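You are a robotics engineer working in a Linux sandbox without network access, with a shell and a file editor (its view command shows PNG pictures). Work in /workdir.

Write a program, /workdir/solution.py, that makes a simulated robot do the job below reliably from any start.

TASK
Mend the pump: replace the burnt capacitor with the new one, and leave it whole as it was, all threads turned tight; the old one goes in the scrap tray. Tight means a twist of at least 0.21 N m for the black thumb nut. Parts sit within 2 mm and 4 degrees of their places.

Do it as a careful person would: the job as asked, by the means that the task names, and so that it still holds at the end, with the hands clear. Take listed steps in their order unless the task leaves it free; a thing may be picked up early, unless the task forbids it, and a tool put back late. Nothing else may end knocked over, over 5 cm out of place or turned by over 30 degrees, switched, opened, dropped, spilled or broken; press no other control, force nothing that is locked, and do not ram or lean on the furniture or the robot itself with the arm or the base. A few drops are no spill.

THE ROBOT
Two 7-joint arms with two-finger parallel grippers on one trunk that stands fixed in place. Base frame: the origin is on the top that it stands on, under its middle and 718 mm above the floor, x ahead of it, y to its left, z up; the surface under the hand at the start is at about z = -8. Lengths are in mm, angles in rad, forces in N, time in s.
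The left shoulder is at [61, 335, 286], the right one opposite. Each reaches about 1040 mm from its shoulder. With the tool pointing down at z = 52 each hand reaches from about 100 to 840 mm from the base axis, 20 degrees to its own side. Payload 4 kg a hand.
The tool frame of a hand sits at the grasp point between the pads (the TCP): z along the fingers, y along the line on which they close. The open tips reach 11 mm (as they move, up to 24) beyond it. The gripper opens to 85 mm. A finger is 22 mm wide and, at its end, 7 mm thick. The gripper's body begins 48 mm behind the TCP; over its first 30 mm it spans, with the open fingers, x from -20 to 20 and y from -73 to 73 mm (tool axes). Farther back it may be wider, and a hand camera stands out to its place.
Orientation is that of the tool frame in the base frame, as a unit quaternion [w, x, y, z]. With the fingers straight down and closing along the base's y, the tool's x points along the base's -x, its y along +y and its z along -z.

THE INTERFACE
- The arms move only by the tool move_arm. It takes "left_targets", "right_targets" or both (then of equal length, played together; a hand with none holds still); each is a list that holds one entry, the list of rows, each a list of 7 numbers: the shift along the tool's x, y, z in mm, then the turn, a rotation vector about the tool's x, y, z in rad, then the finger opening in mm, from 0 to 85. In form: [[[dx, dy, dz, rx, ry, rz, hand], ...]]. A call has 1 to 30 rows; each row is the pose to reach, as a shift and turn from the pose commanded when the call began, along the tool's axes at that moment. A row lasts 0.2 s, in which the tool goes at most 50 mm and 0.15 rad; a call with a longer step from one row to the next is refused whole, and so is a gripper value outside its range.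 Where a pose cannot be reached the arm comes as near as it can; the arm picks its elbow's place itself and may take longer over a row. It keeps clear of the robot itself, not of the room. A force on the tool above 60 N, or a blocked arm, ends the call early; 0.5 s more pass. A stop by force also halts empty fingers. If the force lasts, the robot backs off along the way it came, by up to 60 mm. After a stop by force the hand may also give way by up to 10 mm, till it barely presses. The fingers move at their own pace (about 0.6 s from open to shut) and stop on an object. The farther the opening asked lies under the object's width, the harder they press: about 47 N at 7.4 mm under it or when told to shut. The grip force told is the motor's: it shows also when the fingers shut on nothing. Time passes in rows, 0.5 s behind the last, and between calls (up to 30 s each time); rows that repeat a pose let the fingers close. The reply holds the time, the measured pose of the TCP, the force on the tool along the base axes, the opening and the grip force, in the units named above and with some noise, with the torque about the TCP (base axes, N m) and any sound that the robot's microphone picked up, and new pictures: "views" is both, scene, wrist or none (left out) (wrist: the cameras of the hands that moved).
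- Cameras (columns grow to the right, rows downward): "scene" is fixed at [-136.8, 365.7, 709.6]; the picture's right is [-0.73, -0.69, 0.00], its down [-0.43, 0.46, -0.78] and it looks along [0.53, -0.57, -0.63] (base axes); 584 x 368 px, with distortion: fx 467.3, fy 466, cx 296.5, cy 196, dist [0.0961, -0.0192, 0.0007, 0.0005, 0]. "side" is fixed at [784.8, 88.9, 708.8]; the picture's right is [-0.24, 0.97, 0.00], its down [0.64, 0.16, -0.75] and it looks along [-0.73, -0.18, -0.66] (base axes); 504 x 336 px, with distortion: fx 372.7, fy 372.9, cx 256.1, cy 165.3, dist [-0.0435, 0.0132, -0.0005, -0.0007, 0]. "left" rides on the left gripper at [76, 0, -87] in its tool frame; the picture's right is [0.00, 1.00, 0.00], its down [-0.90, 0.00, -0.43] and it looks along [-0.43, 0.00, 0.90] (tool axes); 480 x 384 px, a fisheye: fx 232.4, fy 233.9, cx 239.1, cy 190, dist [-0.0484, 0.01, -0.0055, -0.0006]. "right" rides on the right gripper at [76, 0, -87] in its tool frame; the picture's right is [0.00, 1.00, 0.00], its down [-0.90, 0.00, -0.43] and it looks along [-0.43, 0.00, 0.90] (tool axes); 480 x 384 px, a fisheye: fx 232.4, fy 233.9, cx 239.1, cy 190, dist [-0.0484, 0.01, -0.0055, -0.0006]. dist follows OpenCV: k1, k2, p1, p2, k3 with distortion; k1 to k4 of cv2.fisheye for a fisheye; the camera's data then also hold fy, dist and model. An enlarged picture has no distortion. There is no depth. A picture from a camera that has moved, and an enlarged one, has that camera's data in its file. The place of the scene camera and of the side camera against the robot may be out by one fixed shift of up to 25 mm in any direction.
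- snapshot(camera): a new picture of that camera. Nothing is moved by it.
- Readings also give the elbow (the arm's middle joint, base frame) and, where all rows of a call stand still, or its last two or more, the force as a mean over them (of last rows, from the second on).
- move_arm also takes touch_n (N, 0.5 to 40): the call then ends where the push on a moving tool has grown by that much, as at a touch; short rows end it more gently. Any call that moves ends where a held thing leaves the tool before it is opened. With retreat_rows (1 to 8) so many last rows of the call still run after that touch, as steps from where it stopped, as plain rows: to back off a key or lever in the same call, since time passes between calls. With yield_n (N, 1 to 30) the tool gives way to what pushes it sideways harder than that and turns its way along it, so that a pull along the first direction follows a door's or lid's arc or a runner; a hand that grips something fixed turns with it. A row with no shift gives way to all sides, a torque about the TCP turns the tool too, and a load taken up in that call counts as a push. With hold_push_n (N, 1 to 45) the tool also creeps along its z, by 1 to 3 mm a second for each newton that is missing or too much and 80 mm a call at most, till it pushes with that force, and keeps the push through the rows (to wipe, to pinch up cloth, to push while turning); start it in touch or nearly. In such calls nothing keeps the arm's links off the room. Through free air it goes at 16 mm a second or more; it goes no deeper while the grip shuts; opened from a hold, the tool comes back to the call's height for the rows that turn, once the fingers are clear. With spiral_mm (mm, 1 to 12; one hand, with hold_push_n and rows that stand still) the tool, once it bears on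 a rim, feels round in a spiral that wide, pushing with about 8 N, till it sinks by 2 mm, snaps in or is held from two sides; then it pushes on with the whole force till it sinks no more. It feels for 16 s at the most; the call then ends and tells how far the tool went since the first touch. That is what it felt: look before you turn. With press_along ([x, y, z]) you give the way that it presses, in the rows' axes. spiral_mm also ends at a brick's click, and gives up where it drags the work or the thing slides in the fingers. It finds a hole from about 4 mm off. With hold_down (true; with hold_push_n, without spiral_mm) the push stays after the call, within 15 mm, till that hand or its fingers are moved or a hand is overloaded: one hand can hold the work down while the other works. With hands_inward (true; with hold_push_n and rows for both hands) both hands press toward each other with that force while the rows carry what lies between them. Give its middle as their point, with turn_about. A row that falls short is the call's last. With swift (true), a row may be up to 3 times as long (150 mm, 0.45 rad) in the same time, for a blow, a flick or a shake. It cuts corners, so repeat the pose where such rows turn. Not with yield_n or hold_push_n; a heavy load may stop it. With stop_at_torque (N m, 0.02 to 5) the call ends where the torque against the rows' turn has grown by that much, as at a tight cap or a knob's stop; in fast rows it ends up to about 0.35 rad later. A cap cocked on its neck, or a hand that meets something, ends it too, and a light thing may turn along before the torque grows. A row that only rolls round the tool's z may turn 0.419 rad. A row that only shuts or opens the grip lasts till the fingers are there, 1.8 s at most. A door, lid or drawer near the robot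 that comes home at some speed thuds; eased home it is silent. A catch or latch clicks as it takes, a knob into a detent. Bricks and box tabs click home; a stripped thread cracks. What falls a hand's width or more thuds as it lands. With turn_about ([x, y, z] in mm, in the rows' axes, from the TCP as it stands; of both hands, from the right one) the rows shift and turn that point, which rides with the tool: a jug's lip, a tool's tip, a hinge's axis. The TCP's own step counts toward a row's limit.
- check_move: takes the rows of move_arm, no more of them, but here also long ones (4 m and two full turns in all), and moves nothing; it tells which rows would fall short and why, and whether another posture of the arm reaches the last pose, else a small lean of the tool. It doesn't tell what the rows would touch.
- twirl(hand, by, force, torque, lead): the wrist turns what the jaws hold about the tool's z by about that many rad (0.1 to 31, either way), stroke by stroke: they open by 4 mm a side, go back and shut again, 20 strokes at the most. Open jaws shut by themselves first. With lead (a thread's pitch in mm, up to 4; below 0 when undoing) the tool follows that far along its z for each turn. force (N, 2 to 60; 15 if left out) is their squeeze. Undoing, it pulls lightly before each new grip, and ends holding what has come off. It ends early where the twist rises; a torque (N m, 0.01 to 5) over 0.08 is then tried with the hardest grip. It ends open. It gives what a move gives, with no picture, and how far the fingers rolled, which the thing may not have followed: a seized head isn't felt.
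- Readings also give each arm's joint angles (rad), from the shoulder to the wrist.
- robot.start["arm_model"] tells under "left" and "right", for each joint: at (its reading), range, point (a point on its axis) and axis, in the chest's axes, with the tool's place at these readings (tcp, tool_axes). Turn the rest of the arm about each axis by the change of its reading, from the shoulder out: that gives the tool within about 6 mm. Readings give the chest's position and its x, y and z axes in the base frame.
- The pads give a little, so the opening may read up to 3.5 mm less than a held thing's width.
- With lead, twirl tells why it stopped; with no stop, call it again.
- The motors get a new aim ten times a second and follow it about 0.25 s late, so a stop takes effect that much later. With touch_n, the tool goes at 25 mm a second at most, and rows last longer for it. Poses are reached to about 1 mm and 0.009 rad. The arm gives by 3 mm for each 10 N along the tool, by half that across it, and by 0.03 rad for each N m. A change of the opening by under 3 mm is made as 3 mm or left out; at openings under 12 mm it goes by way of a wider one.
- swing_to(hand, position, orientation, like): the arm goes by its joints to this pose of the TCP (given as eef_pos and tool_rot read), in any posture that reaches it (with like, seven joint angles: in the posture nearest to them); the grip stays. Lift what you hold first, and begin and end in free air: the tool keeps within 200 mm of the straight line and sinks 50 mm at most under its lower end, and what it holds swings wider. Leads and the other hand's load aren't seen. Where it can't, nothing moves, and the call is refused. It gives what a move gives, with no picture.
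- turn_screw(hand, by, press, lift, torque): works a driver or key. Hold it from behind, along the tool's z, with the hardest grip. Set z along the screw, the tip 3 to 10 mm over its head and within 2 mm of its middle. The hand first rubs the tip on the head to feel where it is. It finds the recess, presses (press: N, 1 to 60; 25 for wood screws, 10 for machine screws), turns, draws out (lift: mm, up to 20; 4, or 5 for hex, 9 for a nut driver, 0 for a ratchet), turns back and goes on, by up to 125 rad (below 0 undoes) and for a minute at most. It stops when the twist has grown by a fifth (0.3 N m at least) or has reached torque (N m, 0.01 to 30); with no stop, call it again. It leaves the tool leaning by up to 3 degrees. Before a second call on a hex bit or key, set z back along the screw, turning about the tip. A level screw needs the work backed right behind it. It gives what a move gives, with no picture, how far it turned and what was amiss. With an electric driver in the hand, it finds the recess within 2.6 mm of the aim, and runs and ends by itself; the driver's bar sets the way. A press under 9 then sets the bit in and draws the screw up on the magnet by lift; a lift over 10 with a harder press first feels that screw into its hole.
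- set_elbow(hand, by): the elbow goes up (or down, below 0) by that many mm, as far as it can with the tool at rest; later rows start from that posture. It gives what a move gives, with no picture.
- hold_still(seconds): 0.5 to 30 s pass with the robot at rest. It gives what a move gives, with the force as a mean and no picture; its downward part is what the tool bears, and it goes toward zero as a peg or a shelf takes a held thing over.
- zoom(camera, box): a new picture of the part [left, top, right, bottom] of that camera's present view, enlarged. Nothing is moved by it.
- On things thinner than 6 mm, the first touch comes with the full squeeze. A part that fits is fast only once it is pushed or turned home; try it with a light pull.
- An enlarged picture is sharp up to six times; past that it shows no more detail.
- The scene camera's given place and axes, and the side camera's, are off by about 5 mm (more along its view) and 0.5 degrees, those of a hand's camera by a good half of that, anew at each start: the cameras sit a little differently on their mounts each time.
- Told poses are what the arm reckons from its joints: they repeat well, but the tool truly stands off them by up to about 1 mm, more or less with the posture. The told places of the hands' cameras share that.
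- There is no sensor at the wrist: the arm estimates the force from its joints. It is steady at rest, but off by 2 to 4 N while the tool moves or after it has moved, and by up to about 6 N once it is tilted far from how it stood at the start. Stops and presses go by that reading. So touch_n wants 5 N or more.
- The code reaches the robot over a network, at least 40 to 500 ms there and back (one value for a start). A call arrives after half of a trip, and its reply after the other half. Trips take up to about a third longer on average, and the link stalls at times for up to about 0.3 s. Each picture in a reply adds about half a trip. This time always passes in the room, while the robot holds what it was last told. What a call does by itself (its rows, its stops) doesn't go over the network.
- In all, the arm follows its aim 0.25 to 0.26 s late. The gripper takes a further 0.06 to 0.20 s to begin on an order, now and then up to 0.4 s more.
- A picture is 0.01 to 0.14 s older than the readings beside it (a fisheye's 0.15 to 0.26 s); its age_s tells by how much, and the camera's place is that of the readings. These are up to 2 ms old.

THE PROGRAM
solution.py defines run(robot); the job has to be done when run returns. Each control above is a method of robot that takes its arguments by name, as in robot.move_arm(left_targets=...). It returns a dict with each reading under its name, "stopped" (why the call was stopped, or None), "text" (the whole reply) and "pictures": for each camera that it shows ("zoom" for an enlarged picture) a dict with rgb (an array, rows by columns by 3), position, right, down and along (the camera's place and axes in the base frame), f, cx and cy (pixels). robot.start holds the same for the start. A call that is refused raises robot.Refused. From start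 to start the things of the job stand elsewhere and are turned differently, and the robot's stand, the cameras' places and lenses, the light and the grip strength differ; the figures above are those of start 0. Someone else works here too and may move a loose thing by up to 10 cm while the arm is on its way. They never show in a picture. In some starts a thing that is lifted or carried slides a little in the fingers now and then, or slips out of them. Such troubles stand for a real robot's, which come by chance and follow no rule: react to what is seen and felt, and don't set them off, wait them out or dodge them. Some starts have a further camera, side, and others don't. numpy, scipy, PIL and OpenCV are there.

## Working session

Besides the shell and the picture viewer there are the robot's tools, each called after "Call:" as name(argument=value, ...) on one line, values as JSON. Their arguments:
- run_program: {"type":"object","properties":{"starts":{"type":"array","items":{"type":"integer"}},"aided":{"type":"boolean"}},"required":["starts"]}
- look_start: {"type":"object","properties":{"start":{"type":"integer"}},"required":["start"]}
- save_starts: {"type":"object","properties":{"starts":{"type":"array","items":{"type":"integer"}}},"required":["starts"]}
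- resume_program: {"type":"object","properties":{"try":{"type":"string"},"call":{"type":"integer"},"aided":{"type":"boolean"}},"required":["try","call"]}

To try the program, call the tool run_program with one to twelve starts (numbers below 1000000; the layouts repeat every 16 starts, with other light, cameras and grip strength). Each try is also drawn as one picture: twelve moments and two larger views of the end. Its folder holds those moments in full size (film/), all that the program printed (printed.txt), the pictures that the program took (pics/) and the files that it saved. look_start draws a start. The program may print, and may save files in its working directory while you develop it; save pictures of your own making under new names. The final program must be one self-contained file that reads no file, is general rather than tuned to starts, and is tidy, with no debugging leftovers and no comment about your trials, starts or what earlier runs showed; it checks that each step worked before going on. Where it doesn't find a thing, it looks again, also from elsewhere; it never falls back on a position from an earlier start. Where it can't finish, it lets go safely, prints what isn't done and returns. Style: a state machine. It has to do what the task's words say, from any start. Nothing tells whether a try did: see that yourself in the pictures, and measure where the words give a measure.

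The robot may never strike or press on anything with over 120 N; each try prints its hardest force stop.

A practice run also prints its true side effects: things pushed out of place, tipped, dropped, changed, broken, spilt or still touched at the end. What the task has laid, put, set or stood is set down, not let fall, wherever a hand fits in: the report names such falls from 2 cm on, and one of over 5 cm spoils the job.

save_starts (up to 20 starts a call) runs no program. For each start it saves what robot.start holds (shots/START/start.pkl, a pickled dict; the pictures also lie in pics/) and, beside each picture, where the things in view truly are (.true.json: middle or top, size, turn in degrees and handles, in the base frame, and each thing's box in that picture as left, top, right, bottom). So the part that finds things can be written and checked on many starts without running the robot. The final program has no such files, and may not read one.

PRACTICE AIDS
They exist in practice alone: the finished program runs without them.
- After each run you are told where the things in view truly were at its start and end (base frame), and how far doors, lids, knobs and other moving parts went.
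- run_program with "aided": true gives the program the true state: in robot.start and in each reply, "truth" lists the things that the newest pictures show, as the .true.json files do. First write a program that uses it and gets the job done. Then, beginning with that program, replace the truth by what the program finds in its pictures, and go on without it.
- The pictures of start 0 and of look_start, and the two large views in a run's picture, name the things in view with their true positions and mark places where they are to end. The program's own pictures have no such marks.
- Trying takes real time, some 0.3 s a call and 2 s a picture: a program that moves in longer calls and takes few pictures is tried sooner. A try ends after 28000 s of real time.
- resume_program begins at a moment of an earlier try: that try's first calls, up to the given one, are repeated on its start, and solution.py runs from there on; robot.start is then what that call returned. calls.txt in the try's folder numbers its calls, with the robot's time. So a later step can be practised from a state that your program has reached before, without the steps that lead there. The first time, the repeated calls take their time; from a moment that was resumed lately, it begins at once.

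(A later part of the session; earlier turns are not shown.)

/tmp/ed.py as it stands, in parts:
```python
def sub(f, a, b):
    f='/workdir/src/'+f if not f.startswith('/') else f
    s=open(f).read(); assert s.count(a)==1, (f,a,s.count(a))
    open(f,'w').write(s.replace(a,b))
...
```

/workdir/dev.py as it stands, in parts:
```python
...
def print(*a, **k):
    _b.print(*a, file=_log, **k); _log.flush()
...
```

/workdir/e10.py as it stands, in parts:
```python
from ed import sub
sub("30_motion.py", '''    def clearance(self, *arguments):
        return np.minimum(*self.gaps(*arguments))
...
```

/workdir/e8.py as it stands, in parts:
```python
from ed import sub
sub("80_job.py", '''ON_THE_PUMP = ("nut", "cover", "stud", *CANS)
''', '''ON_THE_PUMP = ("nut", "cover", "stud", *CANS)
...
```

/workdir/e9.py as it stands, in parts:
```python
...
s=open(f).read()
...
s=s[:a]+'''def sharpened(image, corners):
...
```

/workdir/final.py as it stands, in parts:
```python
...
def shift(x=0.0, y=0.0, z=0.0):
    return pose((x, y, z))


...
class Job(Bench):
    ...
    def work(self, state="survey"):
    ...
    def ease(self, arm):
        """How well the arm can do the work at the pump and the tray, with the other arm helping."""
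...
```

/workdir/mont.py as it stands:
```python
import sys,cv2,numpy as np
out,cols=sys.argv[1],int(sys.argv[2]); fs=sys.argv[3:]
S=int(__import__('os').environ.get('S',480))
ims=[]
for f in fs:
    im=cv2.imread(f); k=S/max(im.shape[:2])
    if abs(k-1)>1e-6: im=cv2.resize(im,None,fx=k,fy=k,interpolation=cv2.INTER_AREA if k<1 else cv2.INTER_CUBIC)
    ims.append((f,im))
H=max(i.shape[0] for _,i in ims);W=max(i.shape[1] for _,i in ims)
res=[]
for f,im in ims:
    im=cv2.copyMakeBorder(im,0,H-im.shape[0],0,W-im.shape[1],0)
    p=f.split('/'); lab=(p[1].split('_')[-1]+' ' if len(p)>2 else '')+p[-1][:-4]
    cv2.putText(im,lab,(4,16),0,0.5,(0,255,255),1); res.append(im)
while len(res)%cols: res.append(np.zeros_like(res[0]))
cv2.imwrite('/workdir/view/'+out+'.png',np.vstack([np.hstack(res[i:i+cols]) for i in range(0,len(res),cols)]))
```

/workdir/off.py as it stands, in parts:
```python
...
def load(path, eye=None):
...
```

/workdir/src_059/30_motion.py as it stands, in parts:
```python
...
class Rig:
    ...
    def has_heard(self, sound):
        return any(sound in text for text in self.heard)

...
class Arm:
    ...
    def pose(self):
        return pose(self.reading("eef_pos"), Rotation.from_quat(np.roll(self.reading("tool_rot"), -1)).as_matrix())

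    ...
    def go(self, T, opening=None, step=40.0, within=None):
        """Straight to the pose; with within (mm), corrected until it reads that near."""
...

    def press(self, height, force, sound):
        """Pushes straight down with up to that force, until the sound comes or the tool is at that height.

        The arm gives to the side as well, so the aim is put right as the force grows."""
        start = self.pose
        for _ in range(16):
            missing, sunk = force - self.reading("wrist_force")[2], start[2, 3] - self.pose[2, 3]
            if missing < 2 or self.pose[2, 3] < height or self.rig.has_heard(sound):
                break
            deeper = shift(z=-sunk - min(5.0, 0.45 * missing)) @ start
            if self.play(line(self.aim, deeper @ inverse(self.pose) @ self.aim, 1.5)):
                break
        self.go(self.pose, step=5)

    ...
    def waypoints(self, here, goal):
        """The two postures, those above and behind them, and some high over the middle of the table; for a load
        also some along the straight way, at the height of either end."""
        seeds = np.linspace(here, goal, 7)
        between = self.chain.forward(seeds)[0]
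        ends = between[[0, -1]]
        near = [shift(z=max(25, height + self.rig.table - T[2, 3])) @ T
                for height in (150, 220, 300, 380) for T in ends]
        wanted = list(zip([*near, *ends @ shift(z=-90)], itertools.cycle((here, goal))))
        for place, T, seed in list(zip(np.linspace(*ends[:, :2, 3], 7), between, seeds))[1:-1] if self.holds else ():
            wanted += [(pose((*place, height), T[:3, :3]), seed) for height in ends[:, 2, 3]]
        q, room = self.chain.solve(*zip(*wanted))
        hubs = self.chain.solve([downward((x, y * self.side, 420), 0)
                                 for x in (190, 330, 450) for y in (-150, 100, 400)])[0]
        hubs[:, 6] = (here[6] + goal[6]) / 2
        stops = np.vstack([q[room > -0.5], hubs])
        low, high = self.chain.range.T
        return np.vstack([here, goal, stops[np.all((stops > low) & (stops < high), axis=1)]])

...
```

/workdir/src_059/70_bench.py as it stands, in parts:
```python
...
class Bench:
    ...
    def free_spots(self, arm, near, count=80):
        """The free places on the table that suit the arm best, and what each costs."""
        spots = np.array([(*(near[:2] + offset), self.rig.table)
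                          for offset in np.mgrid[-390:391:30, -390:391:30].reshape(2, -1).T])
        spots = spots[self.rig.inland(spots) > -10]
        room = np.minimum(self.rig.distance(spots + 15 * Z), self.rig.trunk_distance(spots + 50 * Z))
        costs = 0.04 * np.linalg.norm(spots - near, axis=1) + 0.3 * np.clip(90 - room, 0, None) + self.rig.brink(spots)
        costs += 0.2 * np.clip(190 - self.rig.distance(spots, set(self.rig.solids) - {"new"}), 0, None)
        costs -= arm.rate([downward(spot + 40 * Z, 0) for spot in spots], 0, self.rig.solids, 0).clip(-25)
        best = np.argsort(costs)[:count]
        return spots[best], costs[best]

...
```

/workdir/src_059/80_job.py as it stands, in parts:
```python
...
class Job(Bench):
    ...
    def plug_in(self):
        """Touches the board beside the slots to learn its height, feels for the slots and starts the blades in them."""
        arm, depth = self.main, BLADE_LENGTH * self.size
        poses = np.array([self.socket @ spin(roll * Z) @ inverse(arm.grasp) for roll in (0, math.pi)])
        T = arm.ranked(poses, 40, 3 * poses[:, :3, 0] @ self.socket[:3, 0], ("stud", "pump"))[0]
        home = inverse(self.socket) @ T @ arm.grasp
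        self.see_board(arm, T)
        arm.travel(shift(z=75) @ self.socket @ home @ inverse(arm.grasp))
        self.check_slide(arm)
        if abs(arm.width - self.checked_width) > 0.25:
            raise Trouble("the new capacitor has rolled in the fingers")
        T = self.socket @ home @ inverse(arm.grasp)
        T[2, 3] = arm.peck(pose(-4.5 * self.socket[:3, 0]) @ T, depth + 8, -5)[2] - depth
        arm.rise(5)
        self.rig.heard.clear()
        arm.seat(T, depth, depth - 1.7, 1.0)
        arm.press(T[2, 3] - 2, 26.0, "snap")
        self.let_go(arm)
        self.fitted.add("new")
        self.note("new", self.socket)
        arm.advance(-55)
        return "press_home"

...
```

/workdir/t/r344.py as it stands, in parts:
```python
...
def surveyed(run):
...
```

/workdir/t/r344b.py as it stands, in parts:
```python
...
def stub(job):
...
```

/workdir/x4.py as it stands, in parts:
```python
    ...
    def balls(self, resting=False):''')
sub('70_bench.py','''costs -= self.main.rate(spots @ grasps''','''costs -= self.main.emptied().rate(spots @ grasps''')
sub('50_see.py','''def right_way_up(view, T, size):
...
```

```bash
cd /workdir && cat > e11.py <<'EOF'
from ed import sub
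sub("30_motion.py", '''        also some along the straight way, at the height of either end."""
''', '''        also some along the straight way, at the height of either end; after a failure, also some all round the ends."""
''')
sub("30_motion.py", '''        wanted = list(zip([*near, *ends @ shift(z=-90)], itertools.cycle((here, goal))))
''', '''        near += [pose(self.rig.dice.normal(60 * Z, 90)) @ T for _ in range(30 * bool(self.rig.whim)) for T in ends]
        wanted = list(zip([*near, *ends @ shift(z=-90)], itertools.cycle((here, goal))))
''')
sub("70_bench.py", '''        best = np.argsort(costs)[:count]
''', '''        best = np.argsort(costs)[:count + int(8 * self.rig.whim)]
''')
EOF
PYTHONPATH=. python3 e11.py; awk 'length>120' src/*.py
cat > t/full.py <<'EOF'
# whole job on the stand-in robot, with the real survey pictures of a try; RUN:arm forces the main arm
import sys; sys.path.insert(0,'/workdir/t')
from r344b import *
def seat(s,T,*a): s.go(T)
def peck(s,T,a,b): s.go(shift(z=a)@T); s.go(shift(z=10)@T); return s.pose[:3,3]
Arm.peck=peck; Arm.press=lambda s,h,f,snd: f>40 and s.rig.heard.append('snap')
Arm.seat=seat; Arm.tug=lambda s: True; Arm.wring=lambda s,t: max(t,0)
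G['fit_blades']=lambda v,T,s:(T,1); G['sample']=lambda *a: np.linspace(0,1,50)
for a in sys.argv[1:]:
    run,main,seed=(a.split(':')+['','0'])[:3]
    r,job=surveyed('runs/'+run); stub(job); job.rig.dice=np.random.default_rng(int(seed or 0))
    e=[round(job.ease(x)) for x in job.rig.arms]
    if main: job.ease=lambda x: x.name[0]==main
    job.search=lambda name: None
    out=[]; G['print']=lambda *x: out.append(' '.join(map(str,x)))
    t0=time.process_time(); job.work('measure')
    print(a,e,'DONE' if 'tighten' in job.done else 'FAILED',job.main.name,f'{time.process_time()-t0:.0f}s',' | '.join(out)[:600],flush=True)
EOF
export OMP_NUM_THREADS=1; python3 t/full.py 059_start344:l:{0,1,2,3} > /tmp/a.txt 2>&1 & python3 t/full.py 058_start328:l 054_start312:l 059_start344:r 058_start340:r > /tmp/b.txt 2>&1; wait; cat /tmp/a.txt /tmp/b.txt
```

```text
059_start344:l:0 [-78, -73] DONE left 22s park_cover: the left arm has no free way | pull_old: the left arm has no free way | take_cover: the right hand finds no room there
059_start344:l:1 [-78, -73] DONE left 21s park_cover: the left arm has no free way | pull_old: the left arm has no free way | take_cover: the right hand finds no room there | fit_cover: the left arm has no free way
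059_start344:l:2 [-78, -73] DONE left 24s park_cover: the left arm has no free way | pull_old: the left arm has no free way | take_cover: the right hand finds no room there | fit_cover: the left arm has no free way
059_start344:l:3 [-78, -73] DONE left 39s park_cover: the left arm has no free way | pull_old: the left arm has no free way | pull_old: the left arm has no free way | take_cover: the left arm has no free way | take_cover: the right hand finds no room there | fit_cover: the left arm has no free way
058_start328:l [-82, -71] DONE left 26s 
054_start312:l [-80, -69] DONE left 42s park_cover: the left arm has no free way | pull_old: the left arm has no free way | take_cover: the right hand finds no room there | fit_cover: the left arm has no free way
059_start344:r [-78, -73] DONE right 9s 
058_start340:r [-111, -517] FAILED left 2s unscrew: the right hand finds no room there | unscrew: the left arm has no free way | unscrew: the right hand finds no room there | unscrew: the left arm has no free way | unscrew: the right hand finds no room there | unscrew: the left arm has no free way | unscrew: the right hand finds no room there | unscrew: the left arm has no free way | Not done: the old capacitor is not in the scrap tray; the new capacitor is not fitted; the nut is not tight
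```

```bash
cd /workdir && cat > t/proud.py <<'EOF'
import glob,pickle,numpy as np,re,collections
rows=[]
for d in sorted(glob.glob('runs/0[3-5]*_start*')):
    P=sorted(glob.glob(d+'/v*.pkl'))
    old=[p for p in P if 'pull_old' in p]; new=[p for p in P if 'fit_cover' in p or 'tighten' in p]
    if not old or not new: continue
    a=pickle.load(open(old[0],'rb'))['truth'].get('burnt capacitor'); b=pickle.load(open(new[-1],'rb'))['truth'].get('new capacitor')
    if not a or not b: continue
    t=open(d+'/log.txt').read()
    k=t.rfind('== plug_in'); ph=t.find('== press_home',k); e=t.find('== take_cover',ph)
    rows.append((round(b['centre'][2]-a['centre'][2],1),d[5:],'snap in plug' if 'snap' in t[k:ph] else 'snap in press' if 'snap' in t[ph:e] else 'NO SNAP'))
print(collections.Counter((r[0],r[2]) for r in rows)); print(sorted(rows)[-6:]); print(a,b)
EOF
python3 t/proud.py; grep -n "zoom" runs/059_start349/calls.txt | awk -F'[: ]' '$2>180 && $2<300{printf "%s ",$2}'; echo; ls runs/059_start349/pics | grep zoom.png | tail -26 | tr '\n' ' '
```

```text
Counter({(0.0, 'snap in press'): 50, (0.0, 'snap in plug'): 38, (-1.0, 'snap in press'): 20, (-1.0, 'snap in plug'): 8, (1.0, 'snap in plug'): 6})
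[(1.0, '039_start121', 'snap in plug'), (1.0, '039_start127', 'snap in plug'), (1.0, '042_start148', 'snap in plug'), (1.0, '046_start149', 'snap in plug'), (1.0, '053_start220', 'snap in plug'), (1.0, '053_start232', 'snap in plug')]
{'name': 'burnt capacitor', 'centre': [279.0, -13.0, 130.0], 'size': [28.0, 28.0, 56.0], 'yaw': -76.0, 'tilt': 0, 'foot_top_z': [102.0, 158.0]} {'name': 'new capacitor', 'centre': [279.0, -13.0, 130.0], 'size': [28.0, 28.0, 56.0], 'yaw': 104.0, 'tilt': 0, 'foot_top_z': [102.0, 158.0]}
183 190 191 194 197 206 208 209 214 216 217 222 224 225 229 231 245 247 255 258 269 271 281 283 
231_zoom.png 234_zoom.png 238_zoom.png 247_zoom.png 249_zoom.png 250_zoom.png 256_zoom.png 258_zoom.png 259_zoom.png 265_zoom.png 267_zoom.png 268_zoom.png 272_zoom.png 274_zoom.png 289_zoom.png 291_zoom.png 299_zoom.png 303_zoom.png 314_zoom.png 316_zoom.png 327_zoom.png 329_zoom.png 348_zoom.png 349_zoom.png 419_zoom.png 420_zoom.png 
```

```bash
cd /workdir && for r in 053_start220 053_start232 046_start149; do echo $r; awk '/== plug_in/{f=1} /== take_cover/{f=0} f' runs/$r/log.txt | grep -B3 -A3 snap | sed -E 's/ q=\[[^]]*\]//; s/ M=\[[^]]*\]//; s/ t=[0-9.]+//' | cut -c1-190; done; python3 - <<'EOF'
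import glob,pickle
for d in sorted(glob.glob('runs/0[3-5]*_start*')):
    if int(d.split('start')[-1])%16==13:
        P=sorted(glob.glob(d+'/v*pull_old*.pkl'))
        if P: print(d,pickle.load(open(P[0],'rb'))['truth'].get('burnt capacitor'))
EOF
```

```text
053_start220
  #211 move_arm left n=15 {'touch_n': 12} p=[205.4, -45.4, 181.3] F=[-0.6, 1.9, 0.7] w=28.4/37.1 stopped in row 13 (left hand): the force on the tool changed by as much as was asked; the com
  #212 move_arm left n=4  p=[205.1, -45.3, 181.3] F=[0.8, 2.5, 10.6] w=28.4/36.8 
  #213 move_arm left n=4  p=[205.1, -45.6, 180.1] F=[0.1, 4.2, 18.6] w=28.4/36.9 
  #214 move_arm left n=3  p=[205.7, -45.5, 176.2] F=[-0.1, 3.0, 16.8] w=28.4/37.0 heard: snap
  #215 move_arm left n=2  p=[205.6, -45.5, 176.2] F=[1.9, -0.7, -0.4] w=28.4/36.9 
  #216 move_arm left n=1  p=[205.1, -44.8, 176.4] F=[0.9, -0.1, 1.7] w=40.3/0.1 
  #217 move_arm left n=2  p=[204.2, -45.5, 231.6] F=[0.2, -0.7, -0.7] w=40.3/0.0 
053_start232
  #244 move_arm right n=15 {'touch_n': 12} p=[129.4, -14.1, 190.6] F=[-2.6, -0.6, 1.1] w=29.7/46.9 stopped in row 13 (right hand): the force on the tool changed by as much as was asked; the 
  #245 move_arm right n=4  p=[129.6, -14.4, 189.9] F=[-4.5, -2.7, 12.4] w=29.7/46.5 
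  #246 move_arm right n=4  p=[129.4, -14.0, 188.5] F=[-3.4, -3.9, 19.6] w=29.7/47.0 
  #247 move_arm right n=2  p=[129.6, -13.5, 185.6] F=[-3.2, -4.1, 19.5] w=29.7/47.1 heard: snap
  #248 move_arm right n=2  p=[129.7, -13.7, 185.6] F=[-3.8, -2.0, 2.6] w=29.7/46.8 
  #249 move_arm right n=1  p=[130.7, -13.3, 185.6] F=[-2.2, -1.2, 2.0] w=41.7/0.0 
  #250 move_arm right n=2  p=[129.9, -11.3, 241.0] F=[-0.8, 0.4, 1.1] w=41.7/0.0 
046_start149
  #219 move_arm right n=15 {'touch_n': 12} p=[140.8, -80.0, 176.6] F=[0.7, 0.1, 2.7] w=28.9/47.7 stopped in row 13 (right hand): the force on the tool changed by as much as was asked; the co
  #220 move_arm right n=4  p=[140.8, -79.9, 176.5] F=[-0.2, -3.2, 13.7] w=28.9/47.4 
  #221 move_arm right n=4  p=[141.0, -79.5, 175.1] F=[0.7, -5.3, 22.6] w=28.9/48.1 
  #222 move_arm right n=2  p=[141.2, -79.9, 171.9] F=[-2.2, -4.5, 18.4] w=28.9/47.6 heard: snap
  #223 move_arm right n=2  p=[141.2, -80.0, 171.8] F=[-1.3, -0.8, 2.4] w=28.9/47.9 
  #224 move_arm right n=1  p=[141.6, -79.2, 171.7] F=[0.3, -0.3, 0.8] w=41.0/0.0 
  #225 move_arm right n=2  p=[140.9, -79.8, 226.9] F=[0.2, 0.3, 0.8] w=41.0/0.1 
runs/037_start93 {'name': 'burnt capacitor', 'centre': [245.0, 58.0, 144.0], 'size': [30.0, 30.0, 59.0], 'yaw': -110.0, 'tilt': 0, 'foot_top_z': [114.0, 173.0]}
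runs/038_start109 {'name': 'burnt capacitor', 'centre': [245.0, 58.0, 144.0], 'size': [30.0, 30.0, 59.0], 'yaw': -110.0, 'tilt': 0, 'foot_top_z': [114.0, 173.0]}
runs/039_start125 {'name': 'burnt capacitor', 'centre': [245.0, 58.0, 144.0], 'size': [30.0, 30.0, 59.0], 'yaw': -110.0, 'tilt': 0, 'foot_top_z': [114.0, 173.0]}
runs/046_start141 {'name': 'burnt capacitor', 'centre': [245.0, 58.0, 144.0], 'size': [30.0, 30.0, 59.0], 'yaw': -110.0, 'tilt': 0, 'foot_top_z': [114.0, 173.0]}
runs/047_start157 {'name': 'burnt capacitor', 'centre': [244.0, 58.0, 144.0], 'size': [30.0, 30.0, 59.0], 'yaw': -110.0, 'tilt': 0, 'foot_top_z': [114.0, 173.0]}
runs/051_start173 {'name': 'burnt capacitor', 'centre': [245.0, 58.0, 144.0], 'size': [30.0, 30.0, 59.0], 'yaw': -110.0, 'tilt': 0, 'foot_top_z': [114.0, 173.0]}
runs/053_start189 {'name': 'burnt capacitor', 'centre': [245.0, 58.0, 144.0], 'size': [30.0, 30.0, 59.0], 'yaw': -110.0, 'tilt': 0, 'foot_top_z': [114.0, 173.0]}
```

```bash
cd /workdir && cat > e12.py <<'EOF'
from ed import sub
sub("30_motion.py", "def press(self, height, force, sound):", "def press(self, height, force, sound=None):")
sub("30_motion.py", "self.pose[2, 3] < height or self.rig.has_heard(sound):", "self.pose[2, 3] < height or (sound and self.rig.has_heard(sound)):")
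sub("80_job.py", '''        arm.press(T[2, 3] - 2, 26.0, "snap")
''', '''        arm.press(T[2, 3] - 2, 26.0, "snap")
        if self.rig.has_heard("snap"):
            arm.press(T[2, 3] - 2, 32.0)        # the contacts snap a little short of home
''')
EOF
PYTHONPATH=. python3 e12.py; P=runs/059_start347/pics; F=$(ls $P/*_zoom.png | tail -18 | head -12); S=210 python3 mont.py c347 6 $F; grep -v "move_arm$\|zoom$\|twirl$\|swing_to$\|snapshot$" runs/059_start350/calls.txt; grep zoom runs/059_start347/calls.txt | tail -18 | cut -d' ' -f1 | tr '\n' ' '
```

```text
227 228 235 238 268 271 280 283 341 343 353 356 365 367 387 388 452 453 
```

View /workdir/view/c347.png

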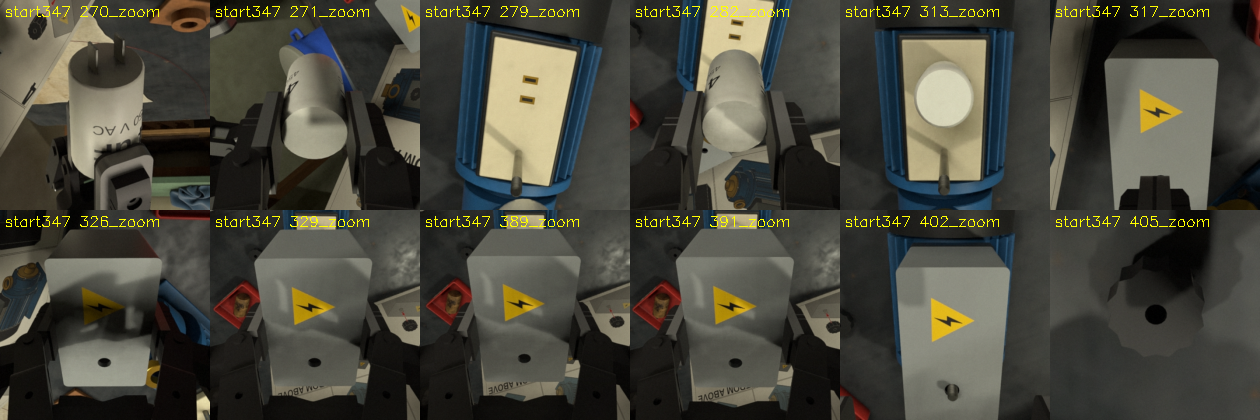

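```bash
cd /workdir && awk 'length>120' src/*.py; sed -i 's/Arm.press=lambda s,h,f,snd:/Arm.press=lambda s,h,f,snd=None:/' t/full.py t/dry.py; export OMP_NUM_THREADS=1; python3 t/full.py 059_start344:l 058_start340 2>&1 | cut -c1-200; cat src/*.py > solution.py && cp solution.py final.py && rm -rf src_060 && cp -r src src_060 && md5sum solution.py; diff -r src src_059
```

```text
059_start344:l [-78, -73] DONE left 26s park_cover: the left arm has no free way | pull_old: the left arm has no free way | take_cover: the right hand finds no room there
058_start340 [-111, -517] DONE left 22s 
b74f85e545d31787a2532d3231898690  solution.py
diff -r src/30_motion.py src_059/30_motion.py
254c254
<     def press(self, height, force, sound=None):
---
>     def press(self, height, force, sound):
261c261
<             if missing < 2 or self.pose[2, 3] < height or (sound and self.rig.has_heard(sound)):
---
>             if missing < 2 or self.pose[2, 3] < height or self.rig.has_heard(sound):
291c291
<         also some along the straight way, at the height of either end; after a failure, also some all round the ends."""
---
>         also some along the straight way, at the height of either end."""
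297d296
<         near += [pose(self.rig.dice.normal(60 * Z, 90)) @ T for _ in range(30 * bool(self.rig.whim)) for T in ends]
diff -r src/70_bench.py src_059/70_bench.py
313c313
<         best = np.argsort(costs)[:count + int(8 * self.rig.whim)]
---
>         best = np.argsort(costs)[:count]
diff -r src/80_job.py src_059/80_job.py
520,521d519
<         if self.rig.has_heard("snap"):
<             arm.press(T[2, 3] - 2, 32.0)        # the contacts snap a little short of home
```

Call:
run_program(starts=[344,351,352,353,354,355,356,357,358,359,360,361])

```text
start 344: the program ran to its end; ended at 1062 s after 389 calls; force stops 0; side effects: none; picture: runs/060_start344/film.png
truly, at the start (base frame, mm): blue water pump middle [131.0, 16.0, 97.0], turned 87.0 degrees; grey terminal cover middle [130.0, 3.0, 155.0], turned 87.0 degrees; new capacitor middle [-9.0, -88.0, 14.0], turned -93.0 degrees; black thumb nut middle [132.0, 28.0, 196.0], turned -95.0 degrees; scrap tray top [15.0, 203.0, 2.0], turned 90.0 degrees
truly, at the end (base frame, mm): blue water pump middle [132.0, 16.0, 97.0], turned 86.0 degrees; grey terminal cover middle [131.0, 3.0, 154.0], turned 86.0 degrees; new capacitor middle [130.0, -15.0, 147.0], turned -93.0 degrees; black thumb nut middle [132.0, 28.0, 195.0], turned -2.0 degrees; burnt capacitor middle [14.0, 183.0, 17.0], turned -115.0 degrees; scrap tray top [16.0, 203.0, 2.0], turned 90.0 degrees
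park_nut: the nut slipped out of the left hand
pull_old: the left arm has no free way

start 351: the program ran to its end; ended at 1229 s after 463 calls; force stops 0; side effects: none; picture: runs/060_start351/film.png
truly, at the start (base frame, mm): blue water pump middle [264.0, -66.0, 90.0], turned -79.0 degrees; grey terminal cover middle [261.0, -54.0, 143.0], turned -79.0 degrees; new capacitor middle [244.0, 141.0, 13.0], turned -99.0 degrees; black thumb nut middle [266.0, -76.0, 182.0], turned 168.0 degrees; scrap tray top [283.0, -257.0, 3.0], turned -73.0 degrees; water pump leaflet middle [462.0, -7.0, 123.0], turned -78.0 degrees; red side cutters middle [659.0, 67.0, 8.0], turned 57.0 degrees; work cloth middle [570.0, 239.0, -1.0], its own corners [[214.0, 571.0, 1.0], [427.0, -216.0, -1.0], [883.0, -59.0, -1.0], [724.0, 660.0, 0.0]], 100% lying open; red side cutters handle middle [672.0, 44.0, 7.0], turned to -0.0 degrees (shut 0.0, open 38.0); scrap tray middle [283.0, -257.0, 12.0], turned -73.0 degrees
truly, at the end (base frame, mm): blue water pump middle [263.0, -65.0, 90.0], turned -80.0 degrees; grey terminal cover middle [262.0, -53.0, 143.0], turned -80.0 degrees; new capacitor middle [258.0, -37.0, 137.0], turned -79.0 degrees; black thumb nut middle [265.0, -75.0, 181.0], turned -134.0 degrees; burnt capacitor middle [281.0, -254.0, 17.0], turned -164.0 degrees; scrap tray top [283.0, -257.0, 3.0], turned -73.0 degrees
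truly, parts that move: red side cutters handle turns from 0 (shut) to 38 (open) degrees: -0 at the start, -0 to -0 on the way, -0 at the end; orange side cutters handle turns from 0 (shut) to 38 (open) degrees: -0 at the start, -0 to -0 on the way, -0 at the end
take_cover: the cover slipped out of the right hand

start 352: the program ran to its end; ended at 1070 s after 422 calls; force stops 0; side effects: none; picture: runs/060_start352/film.png
truly, at the start (base frame, mm): blue water pump middle [286.0, -41.0, 83.0], turned -76.0 degrees; grey terminal cover middle [283.0, -29.0, 136.0], turned -76.0 degrees; new capacitor middle [275.0, 95.0, 6.0], turned -91.0 degrees; black thumb nut middle [288.0, -51.0, 176.0], turned -62.0 degrees; scrap tray top [355.0, -207.0, -4.0], turned -81.0 degrees; water pump leaflet middle [505.0, -13.0, 118.0], turned -79.0 degrees; spares block middle [243.0, 149.0, 2.0], turned -90.0 degrees; scrap tray middle [355.0, -207.0, 5.0], turned -81.0 degrees
truly, at the end (base frame, mm): blue water pump middle [287.0, -44.0, 83.0], turned -76.0 degrees; grey terminal cover middle [285.0, -32.0, 136.0], turned -76.0 degrees; new capacitor middle [280.0, -16.0, 130.0], turned -77.0 degrees; black thumb nut middle [290.0, -54.0, 174.0], turned -20.0 degrees; burnt capacitor middle [355.0, -204.0, 10.0], turned -171.0 degrees; scrap tray top [355.0, -207.0, -4.0], turned -81.0 degrees
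truly, parts that move: red side cutters handle turns from 0 (shut) to 38 (open) degrees: -0 at the start, -0 to -0 on the way, -0 at the end; orange side cutters handle turns from 0 (shut) to 38 (open) degrees: 0 at the start, 0 to 0 on the way, 0 at the end

start 353: the program ran to its end; ended at 1160 s after 370 calls; force stops 0; side effects: none; picture: runs/060_start353/film.png
truly, at the start (base frame, mm): blue water pump middle [223.0, 41.0, 86.0], turned -84.0 degrees; grey terminal cover middle [222.0, 53.0, 138.0], turned -84.0 degrees; new capacitor middle [220.0, 168.0, 9.0], turned -69.0 degrees; black thumb nut middle [224.0, 31.0, 177.0], turned -61.0 degrees; scrap tray top [247.0, -156.0, -1.0], turned -52.0 degrees; water pump leaflet middle [461.0, 74.0, 121.0], turned -81.0 degrees; scrap tray middle [247.0, -156.0, 7.0], turned -52.0 degrees; spares block middle [206.0, 248.0, 5.0], turned -54.0 degrees
truly, at the end (base frame, mm): blue water pump middle [222.0, 41.0, 86.0], turned -86.0 degrees; grey terminal cover middle [221.0, 53.0, 138.0], turned -86.0 degrees; new capacitor middle [220.0, 70.0, 132.0], turned -86.0 degrees; black thumb nut middle [223.0, 31.0, 176.0], turned 37.0 degrees; burnt capacitor middle [246.0, -155.0, 13.0], turned -142.0 degrees; scrap tray top [247.0, -156.0, -1.0], turned -52.0 degrees
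truly, parts that move: red side cutters handle turns from 0 (shut) to 38 (open) degrees: -0 at the start, -0 to -0 on the way, -0 at the end; orange side cutters handle turns from 0 (shut) to 38 (open) degrees: 0 at the start, 0 to 0 on the way, 0 at the end

start 354: the program ran to its end; ended at 1048 s after 367 calls; force stops 0; side effects: none; picture: runs/060_start354/film.png
truly, at the start (base frame, mm): blue water pump middle [292.0, -14.0, 90.0], turned -86.0 degrees; grey terminal cover middle [291.0, -2.0, 144.0], turned -86.0 degrees; new capacitor middle [265.0, 233.0, 11.0], turned 117.0 degrees; black thumb nut middle [292.0, -24.0, 183.0], turned 109.0 degrees; scrap tray top [191.0, -277.0, 1.0], turned -100.0 degrees; water pump leaflet middle [467.0, -90.0, 125.0], turned -103.0 degrees; spares block middle [317.0, 175.0, 7.0], turned -77.0 degrees; work cloth middle [665.0, 90.0, -2.0], its own corners [[477.0, 538.0, -1.0], [348.0, -267.0, -2.0], [828.0, -310.0, -2.0], [979.0, 411.0, -1.0]], 100% lying open; scrap tray middle [191.0, -277.0, 11.0], turned -100.0 degrees
truly, at the end (base frame, mm): blue water pump middle [292.0, -14.0, 90.0], turned -86.0 degrees; grey terminal cover middle [291.0, -2.0, 144.0], turned -86.0 degrees; new capacitor middle [290.0, 15.0, 138.0], turned 94.0 degrees; black thumb nut middle [292.0, -25.0, 183.0], turned -16.0 degrees; burnt capacitor middle [191.0, -279.0, 16.0], turned 140.0 degrees; scrap tray top [191.0, -277.0, 1.0], turned -100.0 degrees
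truly, parts that move: red side cutters handle turns from 0 (shut) to 38 (open) degrees: -0 at the start, -0 to -0 on the way, -0 at the end; orange side cutters handle turns from 0 (shut) to 38 (open) degrees: 0 at the start, 0 to 0 on the way, 0 at the end
take_nut: the left hand has no proper hold of the nut
take_nut: the nut is not where it was

start 355: the program ran to its end; ended at 927 s after 352 calls; force stops 0; side effects: none; picture: runs/060_start355/film.png
truly, at the start (base frame, mm): blue water pump middle [125.0, -3.0, 89.0], turned -104.0 degrees; grey terminal cover middle [128.0, 10.0, 145.0], turned -104.0 degrees; new capacitor middle [282.0, 221.0, 11.0], turned 134.0 degrees; black thumb nut middle [123.0, -13.0, 185.0], turned 63.0 degrees; scrap tray top [183.0, -240.0, -2.0], turned -73.0 degrees; water pump leaflet middle [468.0, -89.0, 117.0], turned -102.0 degrees; red side cutters middle [678.0, -102.0, 3.0], turned 33.0 degrees; red side cutters handle middle [680.0, -128.0, 3.0], turned to -0.0 degrees (shut 0.0, open 38.0); spares block middle [263.0, 165.0, 4.0], turned -92.0 degrees; emery paper middle [700.0, -176.0, -5.0], its own corners [[737.0, -136.0, -5.0], [646.0, -188.0, -3.0], [662.0, -216.0, -2.0], [753.0, -163.0, -6.0]], 100% lying open; scrap tray middle [183.0, -240.0, 7.0], turned -73.0 degrees; orange side cutters middle [719.0, -196.0, 1.0], turned -155.0 degrees; work cloth middle [666.0, 91.0, -6.0], its own corners [[477.0, 540.0, -5.0], [350.0, -266.0, -6.0], [830.0, -308.0, -6.0], [979.0, 413.0, -5.0]], 100% lying open
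truly, at the end (base frame, mm): blue water pump middle [125.0, -3.0, 89.0], turned -104.0 degrees; grey terminal cover middle [128.0, 9.0, 145.0], turned -104.0 degrees; new capacitor middle [133.0, 27.0, 138.0], turned -104.0 degrees; black thumb nut middle [123.0, -13.0, 185.0], turned 97.0 degrees; burnt capacitor middle [183.0, -243.0, 12.0], turned -13.0 degrees; scrap tray top [183.0, -240.0, -2.0], turned -73.0 degrees
truly, parts that move: red side cutters handle turns from 0 (shut) to 38 (open) degrees: -0 at the start, -0 to -0 on the way, -0 at the end; orange side cutters handle turns from 0 (shut) to 38 (open) degrees: 0 at the start, 0 to 0 on the way, 0 at the end

start 356: the program ran to its end; ended at 1196 s after 405 calls; force stops 0; side effects: none; picture: runs/060_start356/film.png
truly, at the start (base frame, mm): blue water pump middle [204.0, 372.0, 95.0], turned 72.0 degrees; grey terminal cover middle [199.0, 359.0, 156.0], turned 72.0 degrees; new capacitor middle [16.0, 66.0, 6.0], turned 69.0 degrees; black thumb nut middle [207.0, 384.0, 200.0], turned 72.0 degrees; scrap tray top [118.0, 634.0, -6.0], turned 63.0 degrees
truly, at the end (base frame, mm): blue water pump middle [203.0, 373.0, 95.0], turned 72.0 degrees; grey terminal cover middle [199.0, 360.0, 156.0], turned 72.0 degrees; new capacitor middle [194.0, 341.0, 149.0], turned 72.0 degrees; black thumb nut middle [207.0, 384.0, 200.0], turned -120.0 degrees; burnt capacitor middle [120.0, 640.0, 10.0], turned 154.0 degrees; scrap tray top [118.0, 634.0, -6.0], turned 63.0 degrees
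truly, parts that move: red side cutters handle turns from 0 (shut) to 38 (open) degrees: -0 at the start, -0 to -0 on the way, -0 at the end
take_cover: the left hand met something on its way in

start 357: the program ran to its end; ended at 999 s after 352 calls; force stops 0; side effects: none; picture: runs/060_start357/film.png
truly, at the start (base frame, mm): blue water pump middle [153.0, -109.0, 86.0], turned -68.0 degrees; grey terminal cover middle [148.0, -98.0, 141.0], turned -68.0 degrees; new capacitor middle [307.0, 75.0, 6.0], turned -143.0 degrees; black thumb nut middle [157.0, -119.0, 183.0], turned -100.0 degrees; scrap tray top [303.0, -297.0, -5.0], turned -81.0 degrees; water pump leaflet middle [474.0, -90.0, 115.0], turned -85.0 degrees; red side cutters middle [678.0, -40.0, 0.0], turned 50.0 degrees; red side cutters handle middle [688.0, -64.0, 0.0], turned to -0.0 degrees (shut 0.0, open 38.0); work cloth middle [609.0, 141.0, -8.0], its own corners [[295.0, 513.0, -7.0], [414.0, -294.0, -8.0], [885.0, -191.0, -9.0], [813.0, 542.0, -8.0]], 100% lying open; spares block middle [275.0, 131.0, 1.0], turned -88.0 degrees
truly, at the end (base frame, mm): blue water pump middle [154.0, -110.0, 86.0], turned -68.0 degrees; grey terminal cover middle [150.0, -98.0, 141.0], turned -68.0 degrees; new capacitor middle [143.0, -81.0, 135.0], turned -69.0 degrees; black thumb nut middle [158.0, -120.0, 181.0], turned 67.0 degrees; burnt capacitor middle [302.0, -295.0, 10.0], turned -172.0 degrees; scrap tray top [303.0, -297.0, -5.0], turned -81.0 degrees
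truly, parts that move: red side cutters handle turns from 0 (shut) to 38 (open) degrees: -0 at the start, -0 to -0 on the way, -0 at the end; orange side cutters handle turns from 0 (shut) to 38 (open) degrees: 0 at the start, 0 to 0 on the way, 0 at the end

start 358: the program ran to its end; ended at 1092 s after 358 calls; force stops 0; side effects: none; picture: runs/060_start358/film.png
truly, at the start (base frame, mm): blue water pump middle [149.0, 31.0, 91.0], turned -105.0 degrees; grey terminal cover middle [152.0, 43.0, 149.0], turned -105.0 degrees; new capacitor middle [373.0, 149.0, 8.0], turned 145.0 degrees; black thumb nut middle [146.0, 20.0, 190.0], turned -10.0 degrees; scrap tray top [243.0, -222.0, -4.0], turned -73.0 degrees; water pump leaflet middle [453.0, -42.0, 122.0], turned -100.0 degrees; scrap tray middle [243.0, -222.0, 5.0], turned -73.0 degrees; spares block middle [277.0, 188.0, 3.0], turned -112.0 degrees
truly, at the end (base frame, mm): blue water pump middle [149.0, 30.0, 91.0], turned -105.0 degrees; grey terminal cover middle [152.0, 43.0, 148.0], turned -105.0 degrees; new capacitor middle [157.0, 60.0, 141.0], turned 76.0 degrees; black thumb nut middle [146.0, 19.0, 189.0], turned 81.0 degrees; burnt capacitor middle [247.0, -225.0, 12.0], turned 47.0 degrees; scrap tray top [243.0, -222.0, -4.0], turned -73.0 degrees
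truly, parts that move: red side cutters handle turns from 0 (shut) to 38 (open) degrees: -0 at the start, -0 to -0 on the way, -0 at the end; orange side cutters handle turns from 0 (shut) to 38 (open) degrees: 0 at the start, 0 to 0 on the way, 0 at the end

start 359: the program ran to its end; ended at 1167 s after 409 calls; force stops 0; side effects: none; picture: runs/060_start359/film.png
truly, at the start (base frame, mm): blue water pump middle [267.0, -32.0, 90.0], turned -98.0 degrees; grey terminal cover middle [269.0, -19.0, 145.0], turned -98.0 degrees; new capacitor middle [245.0, 219.0, 11.0], turned 132.0 degrees; black thumb nut middle [266.0, -42.0, 185.0], turned -98.0 degrees; scrap tray top [286.0, -289.0, -2.0], turned -58.0 degrees; water pump leaflet middle [477.0, -10.0, 118.0], turned -80.0 degrees; scrap tray middle [286.0, -289.0, 7.0], turned -58.0 degrees; spares block middle [210.0, 161.0, 4.0], turned -99.0 degrees
truly, at the end (base frame, mm): blue water pump middle [267.0, -32.0, 90.0], turned -98.0 degrees; grey terminal cover middle [269.0, -19.0, 145.0], turned -98.0 degrees; new capacitor middle [272.0, -2.0, 139.0], turned -98.0 degrees; black thumb nut middle [266.0, -42.0, 185.0], turned -158.0 degrees; burnt capacitor middle [287.0, -288.0, 13.0], turned -118.0 degrees; scrap tray top [286.0, -289.0, -2.0], turned -58.0 degrees
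truly, parts that move: red side cutters handle turns from 0 (shut) to 38 (open) degrees: 0 at the start, 0 to 0 on the way, 0 at the end; orange side cutters handle turns from 0 (shut) to 38 (open) degrees: 0 at the start, 0 to 0 on the way, 0 at the end
take_nut: the left hand has no proper hold of the nut
take_nut: the nut is not where it was

start 360: the program ran to its end; ended at 988 s after 358 calls; force stops 0; side effects: none; picture: runs/060_start360/film.png
truly, at the start (base frame, mm): blue water pump middle [131.0, 16.0, 97.0], turned 87.0 degrees; grey terminal cover middle [130.0, 3.0, 155.0], turned 87.0 degrees; new capacitor middle [-9.0, -88.0, 14.0], turned -93.0 degrees; black thumb nut middle [132.0, 28.0, 196.0], turned -95.0 degrees; scrap tray top [15.0, 203.0, 2.0], turned 90.0 degrees
truly, at the end (base frame, mm): blue water pump middle [131.0, 17.0, 97.0], turned 86.0 degrees; grey terminal cover middle [130.0, 3.0, 154.0], turned 86.0 degrees; new capacitor middle [129.0, -15.0, 147.0], turned -93.0 degrees; black thumb nut middle [132.0, 28.0, 195.0], turned 134.0 degrees; burnt capacitor middle [20.0, 198.0, 18.0], turned 90.0 degrees; scrap tray top [15.0, 203.0, 2.0], turned 90.0 degrees

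start 361: the program ran to its end; ended at 974 s after 363 calls; force stops 0; side effects: none; picture: runs/060_start361/film.png
truly, at the start (base frame, mm): blue water pump middle [192.0, -43.0, 88.0], turned -98.0 degrees; grey terminal cover middle [194.0, -31.0, 142.0], turned -98.0 degrees; new capacitor middle [289.0, 163.0, 12.0], turned 76.0 degrees; black thumb nut middle [191.0, -54.0, 180.0], turned -98.0 degrees; scrap tray top [254.0, -263.0, -1.0], turned -104.0 degrees; water pump leaflet middle [461.0, 10.0, 120.0], turned -77.0 degrees; red side cutters middle [657.0, 88.0, 4.0], turned 58.0 degrees; red side cutters handle middle [670.0, 65.0, 4.0], turned to 0.0 degrees (shut 0.0, open 38.0); work cloth middle [564.0, 258.0, -4.0], its own corners [[202.0, 583.0, -3.0], [431.0, -200.0, -4.0], [883.0, -33.0, -5.0], [711.0, 682.0, -4.0]], 100% lying open; spares block middle [229.0, 174.0, 5.0], turned -91.0 degrees; emery paper middle [708.0, 31.0, -3.0], its own corners [[725.0, 83.0, -4.0], [665.0, -4.0, -2.0], [691.0, -21.0, -1.0], [751.0, 64.0, -4.0]], 100% lying open; slot wedge middle [715.0, 101.0, -2.0], turned -97.0 degrees; scrap tray middle [254.0, -263.0, 9.0], turned -104.0 degrees; ball bearing middle [667.0, 358.0, 62.0], turned -77.0 degrees; orange side cutters middle [734.0, 21.0, 3.0], turned -129.0 degrees; part wound stator middle [667.0, 356.0, 56.0], turned -77.0 degrees
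truly, at the end (base frame, mm): blue water pump middle [192.0, -43.0, 88.0], turned -98.0 degrees; grey terminal cover middle [194.0, -31.0, 142.0], turned -97.0 degrees; new capacitor middle [196.0, -14.0, 135.0], turned -98.0 degrees; black thumb nut middle [191.0, -54.0, 180.0], turned 164.0 degrees; burnt capacitor middle [256.0, -265.0, 14.0], turned -15.0 degrees; scrap tray top [254.0, -263.0, -1.0], turned -104.0 degrees
truly, parts that move: red side cutters handle turns from 0 (shut) to 38 (open) degrees: 0 at the start, 0 to 0 on the way, 0 at the end; orange side cutters handle turns from 0 (shut) to 38 (open) degrees: -0 at the start, -0 to -0 on the way, -0 at the end
```

```bash
cd /workdir && md5sum solution.py runs/060_start351/solution.py runs/060_start361/solution.py; awk 'length>120' solution.py; grep -n "open(\|pickle\|truth\|print(" solution.py; grep -n -i -E "#.*(start [0-9]|trial|earlier|tried|run [0-9])" solution.py; python3 -m pyflakes solution.py 2>/dev/null; sed -n 1,24p solution.py; F=""; for d in runs/060_*; do F="$F $d/film/$(ls $d/film | tail -1)"; done; S=330 python3 mont.py ends060 4 $F; G=""; for s in 354 359; do G="$G $(ls runs/060_start$s/pics/*_zoom.png | tail -12 | head -6)"; done; G="$G $(ls runs/060_start356/pics/*_zoom.png | tail -14 | head -6)"; S=210 python3 mont.py ev060 6 $G; python3 - <<'EOF'
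import glob
for f in sorted(glob.glob('runs/060_*/calls.txt')):
    L=[l.split() for l in open(f) if l[0].isdigit()]
    k=max(i for i,l in enumerate(L) if 'twirl' in l)
    print(f.split('/')[1][-3:], len(L)-k-1, end='; ')
EOF
```

```text
b74f85e545d31787a2532d3231898690  solution.py
b74f85e545d31787a2532d3231898690  runs/060_start351/solution.py
b74f85e545d31787a2532d3231898690  runs/060_start361/solution.py
1723:                print(f"{state}: {trouble}")
1805:        print("Not done:", "; ".join(step for step, done in steps.items() if not done) or "the hands are not at rest")
"""Mends the pump by replacing its burnt capacitor.

A state machine (Job) finds everything with the hand cameras. One hand takes the nut and the cover off, pulls the
old capacitor while the other holds the pump down, and lays it in the scrap tray. The other hand passes it the new
capacitor, which it plugs in; then the cover goes back on and the nut is turned tight. Lengths are in mm.
"""
import collections
import contextlib
import copy
import functools
import itertools
import math

import cv2
import numpy as np
from scipy import ndimage
from scipy.optimize import least_squares
from scipy.sparse.csgraph import dijkstra
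from scipy.spatial.transform import Rotation
from scipy.stats import qmc

HANDS = ("left", "right")
X, Y, Z = np.eye(3)

344 40; 351 39; 352 40; 353 40; 354 39; 355 39; 356 38; 357 39; 358 39; 359 39; 360 39; 361 39; 
```

View /workdir/view/ends060.png

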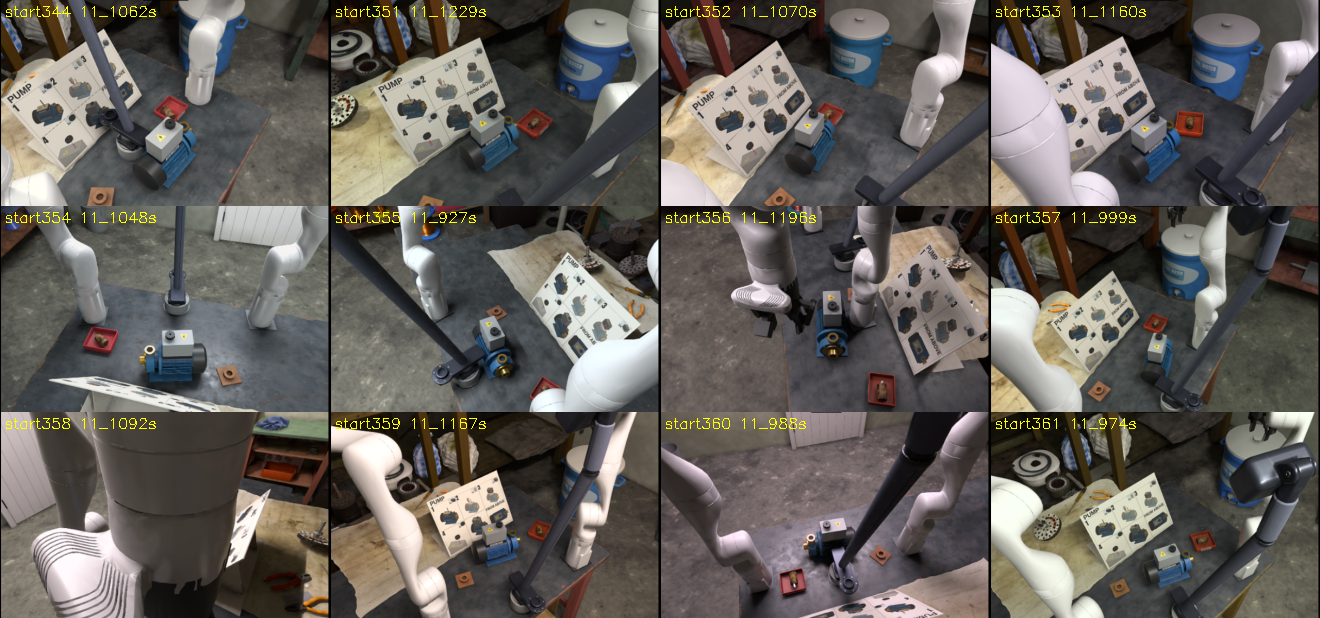

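View /workdir/view/ev060.png

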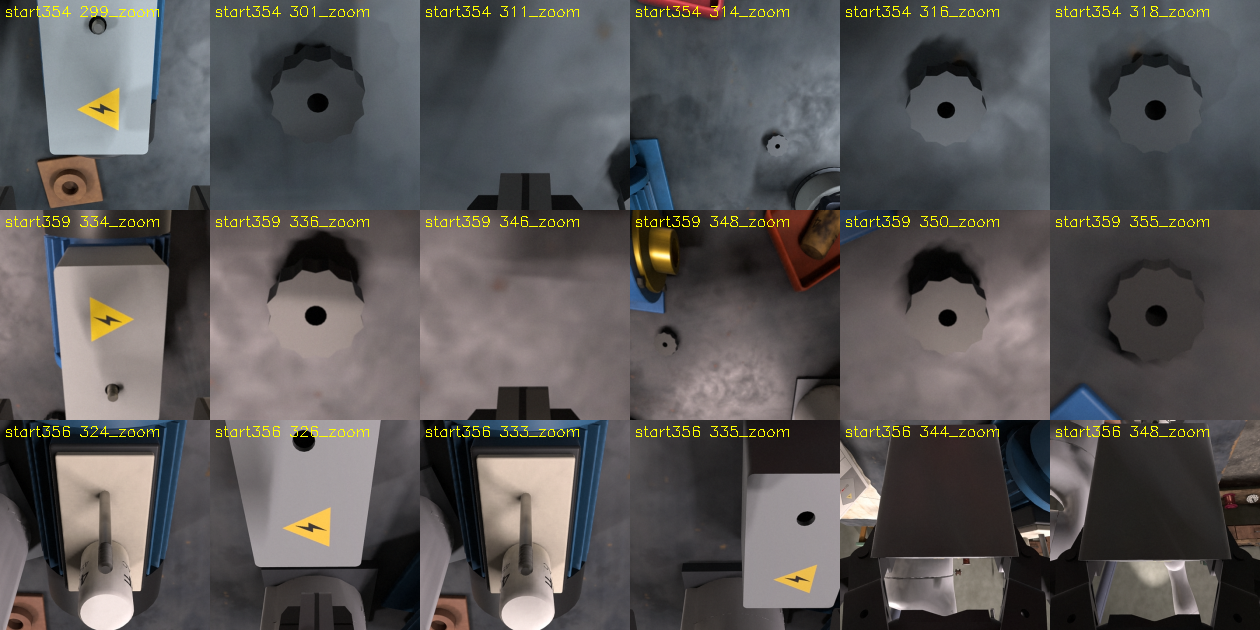

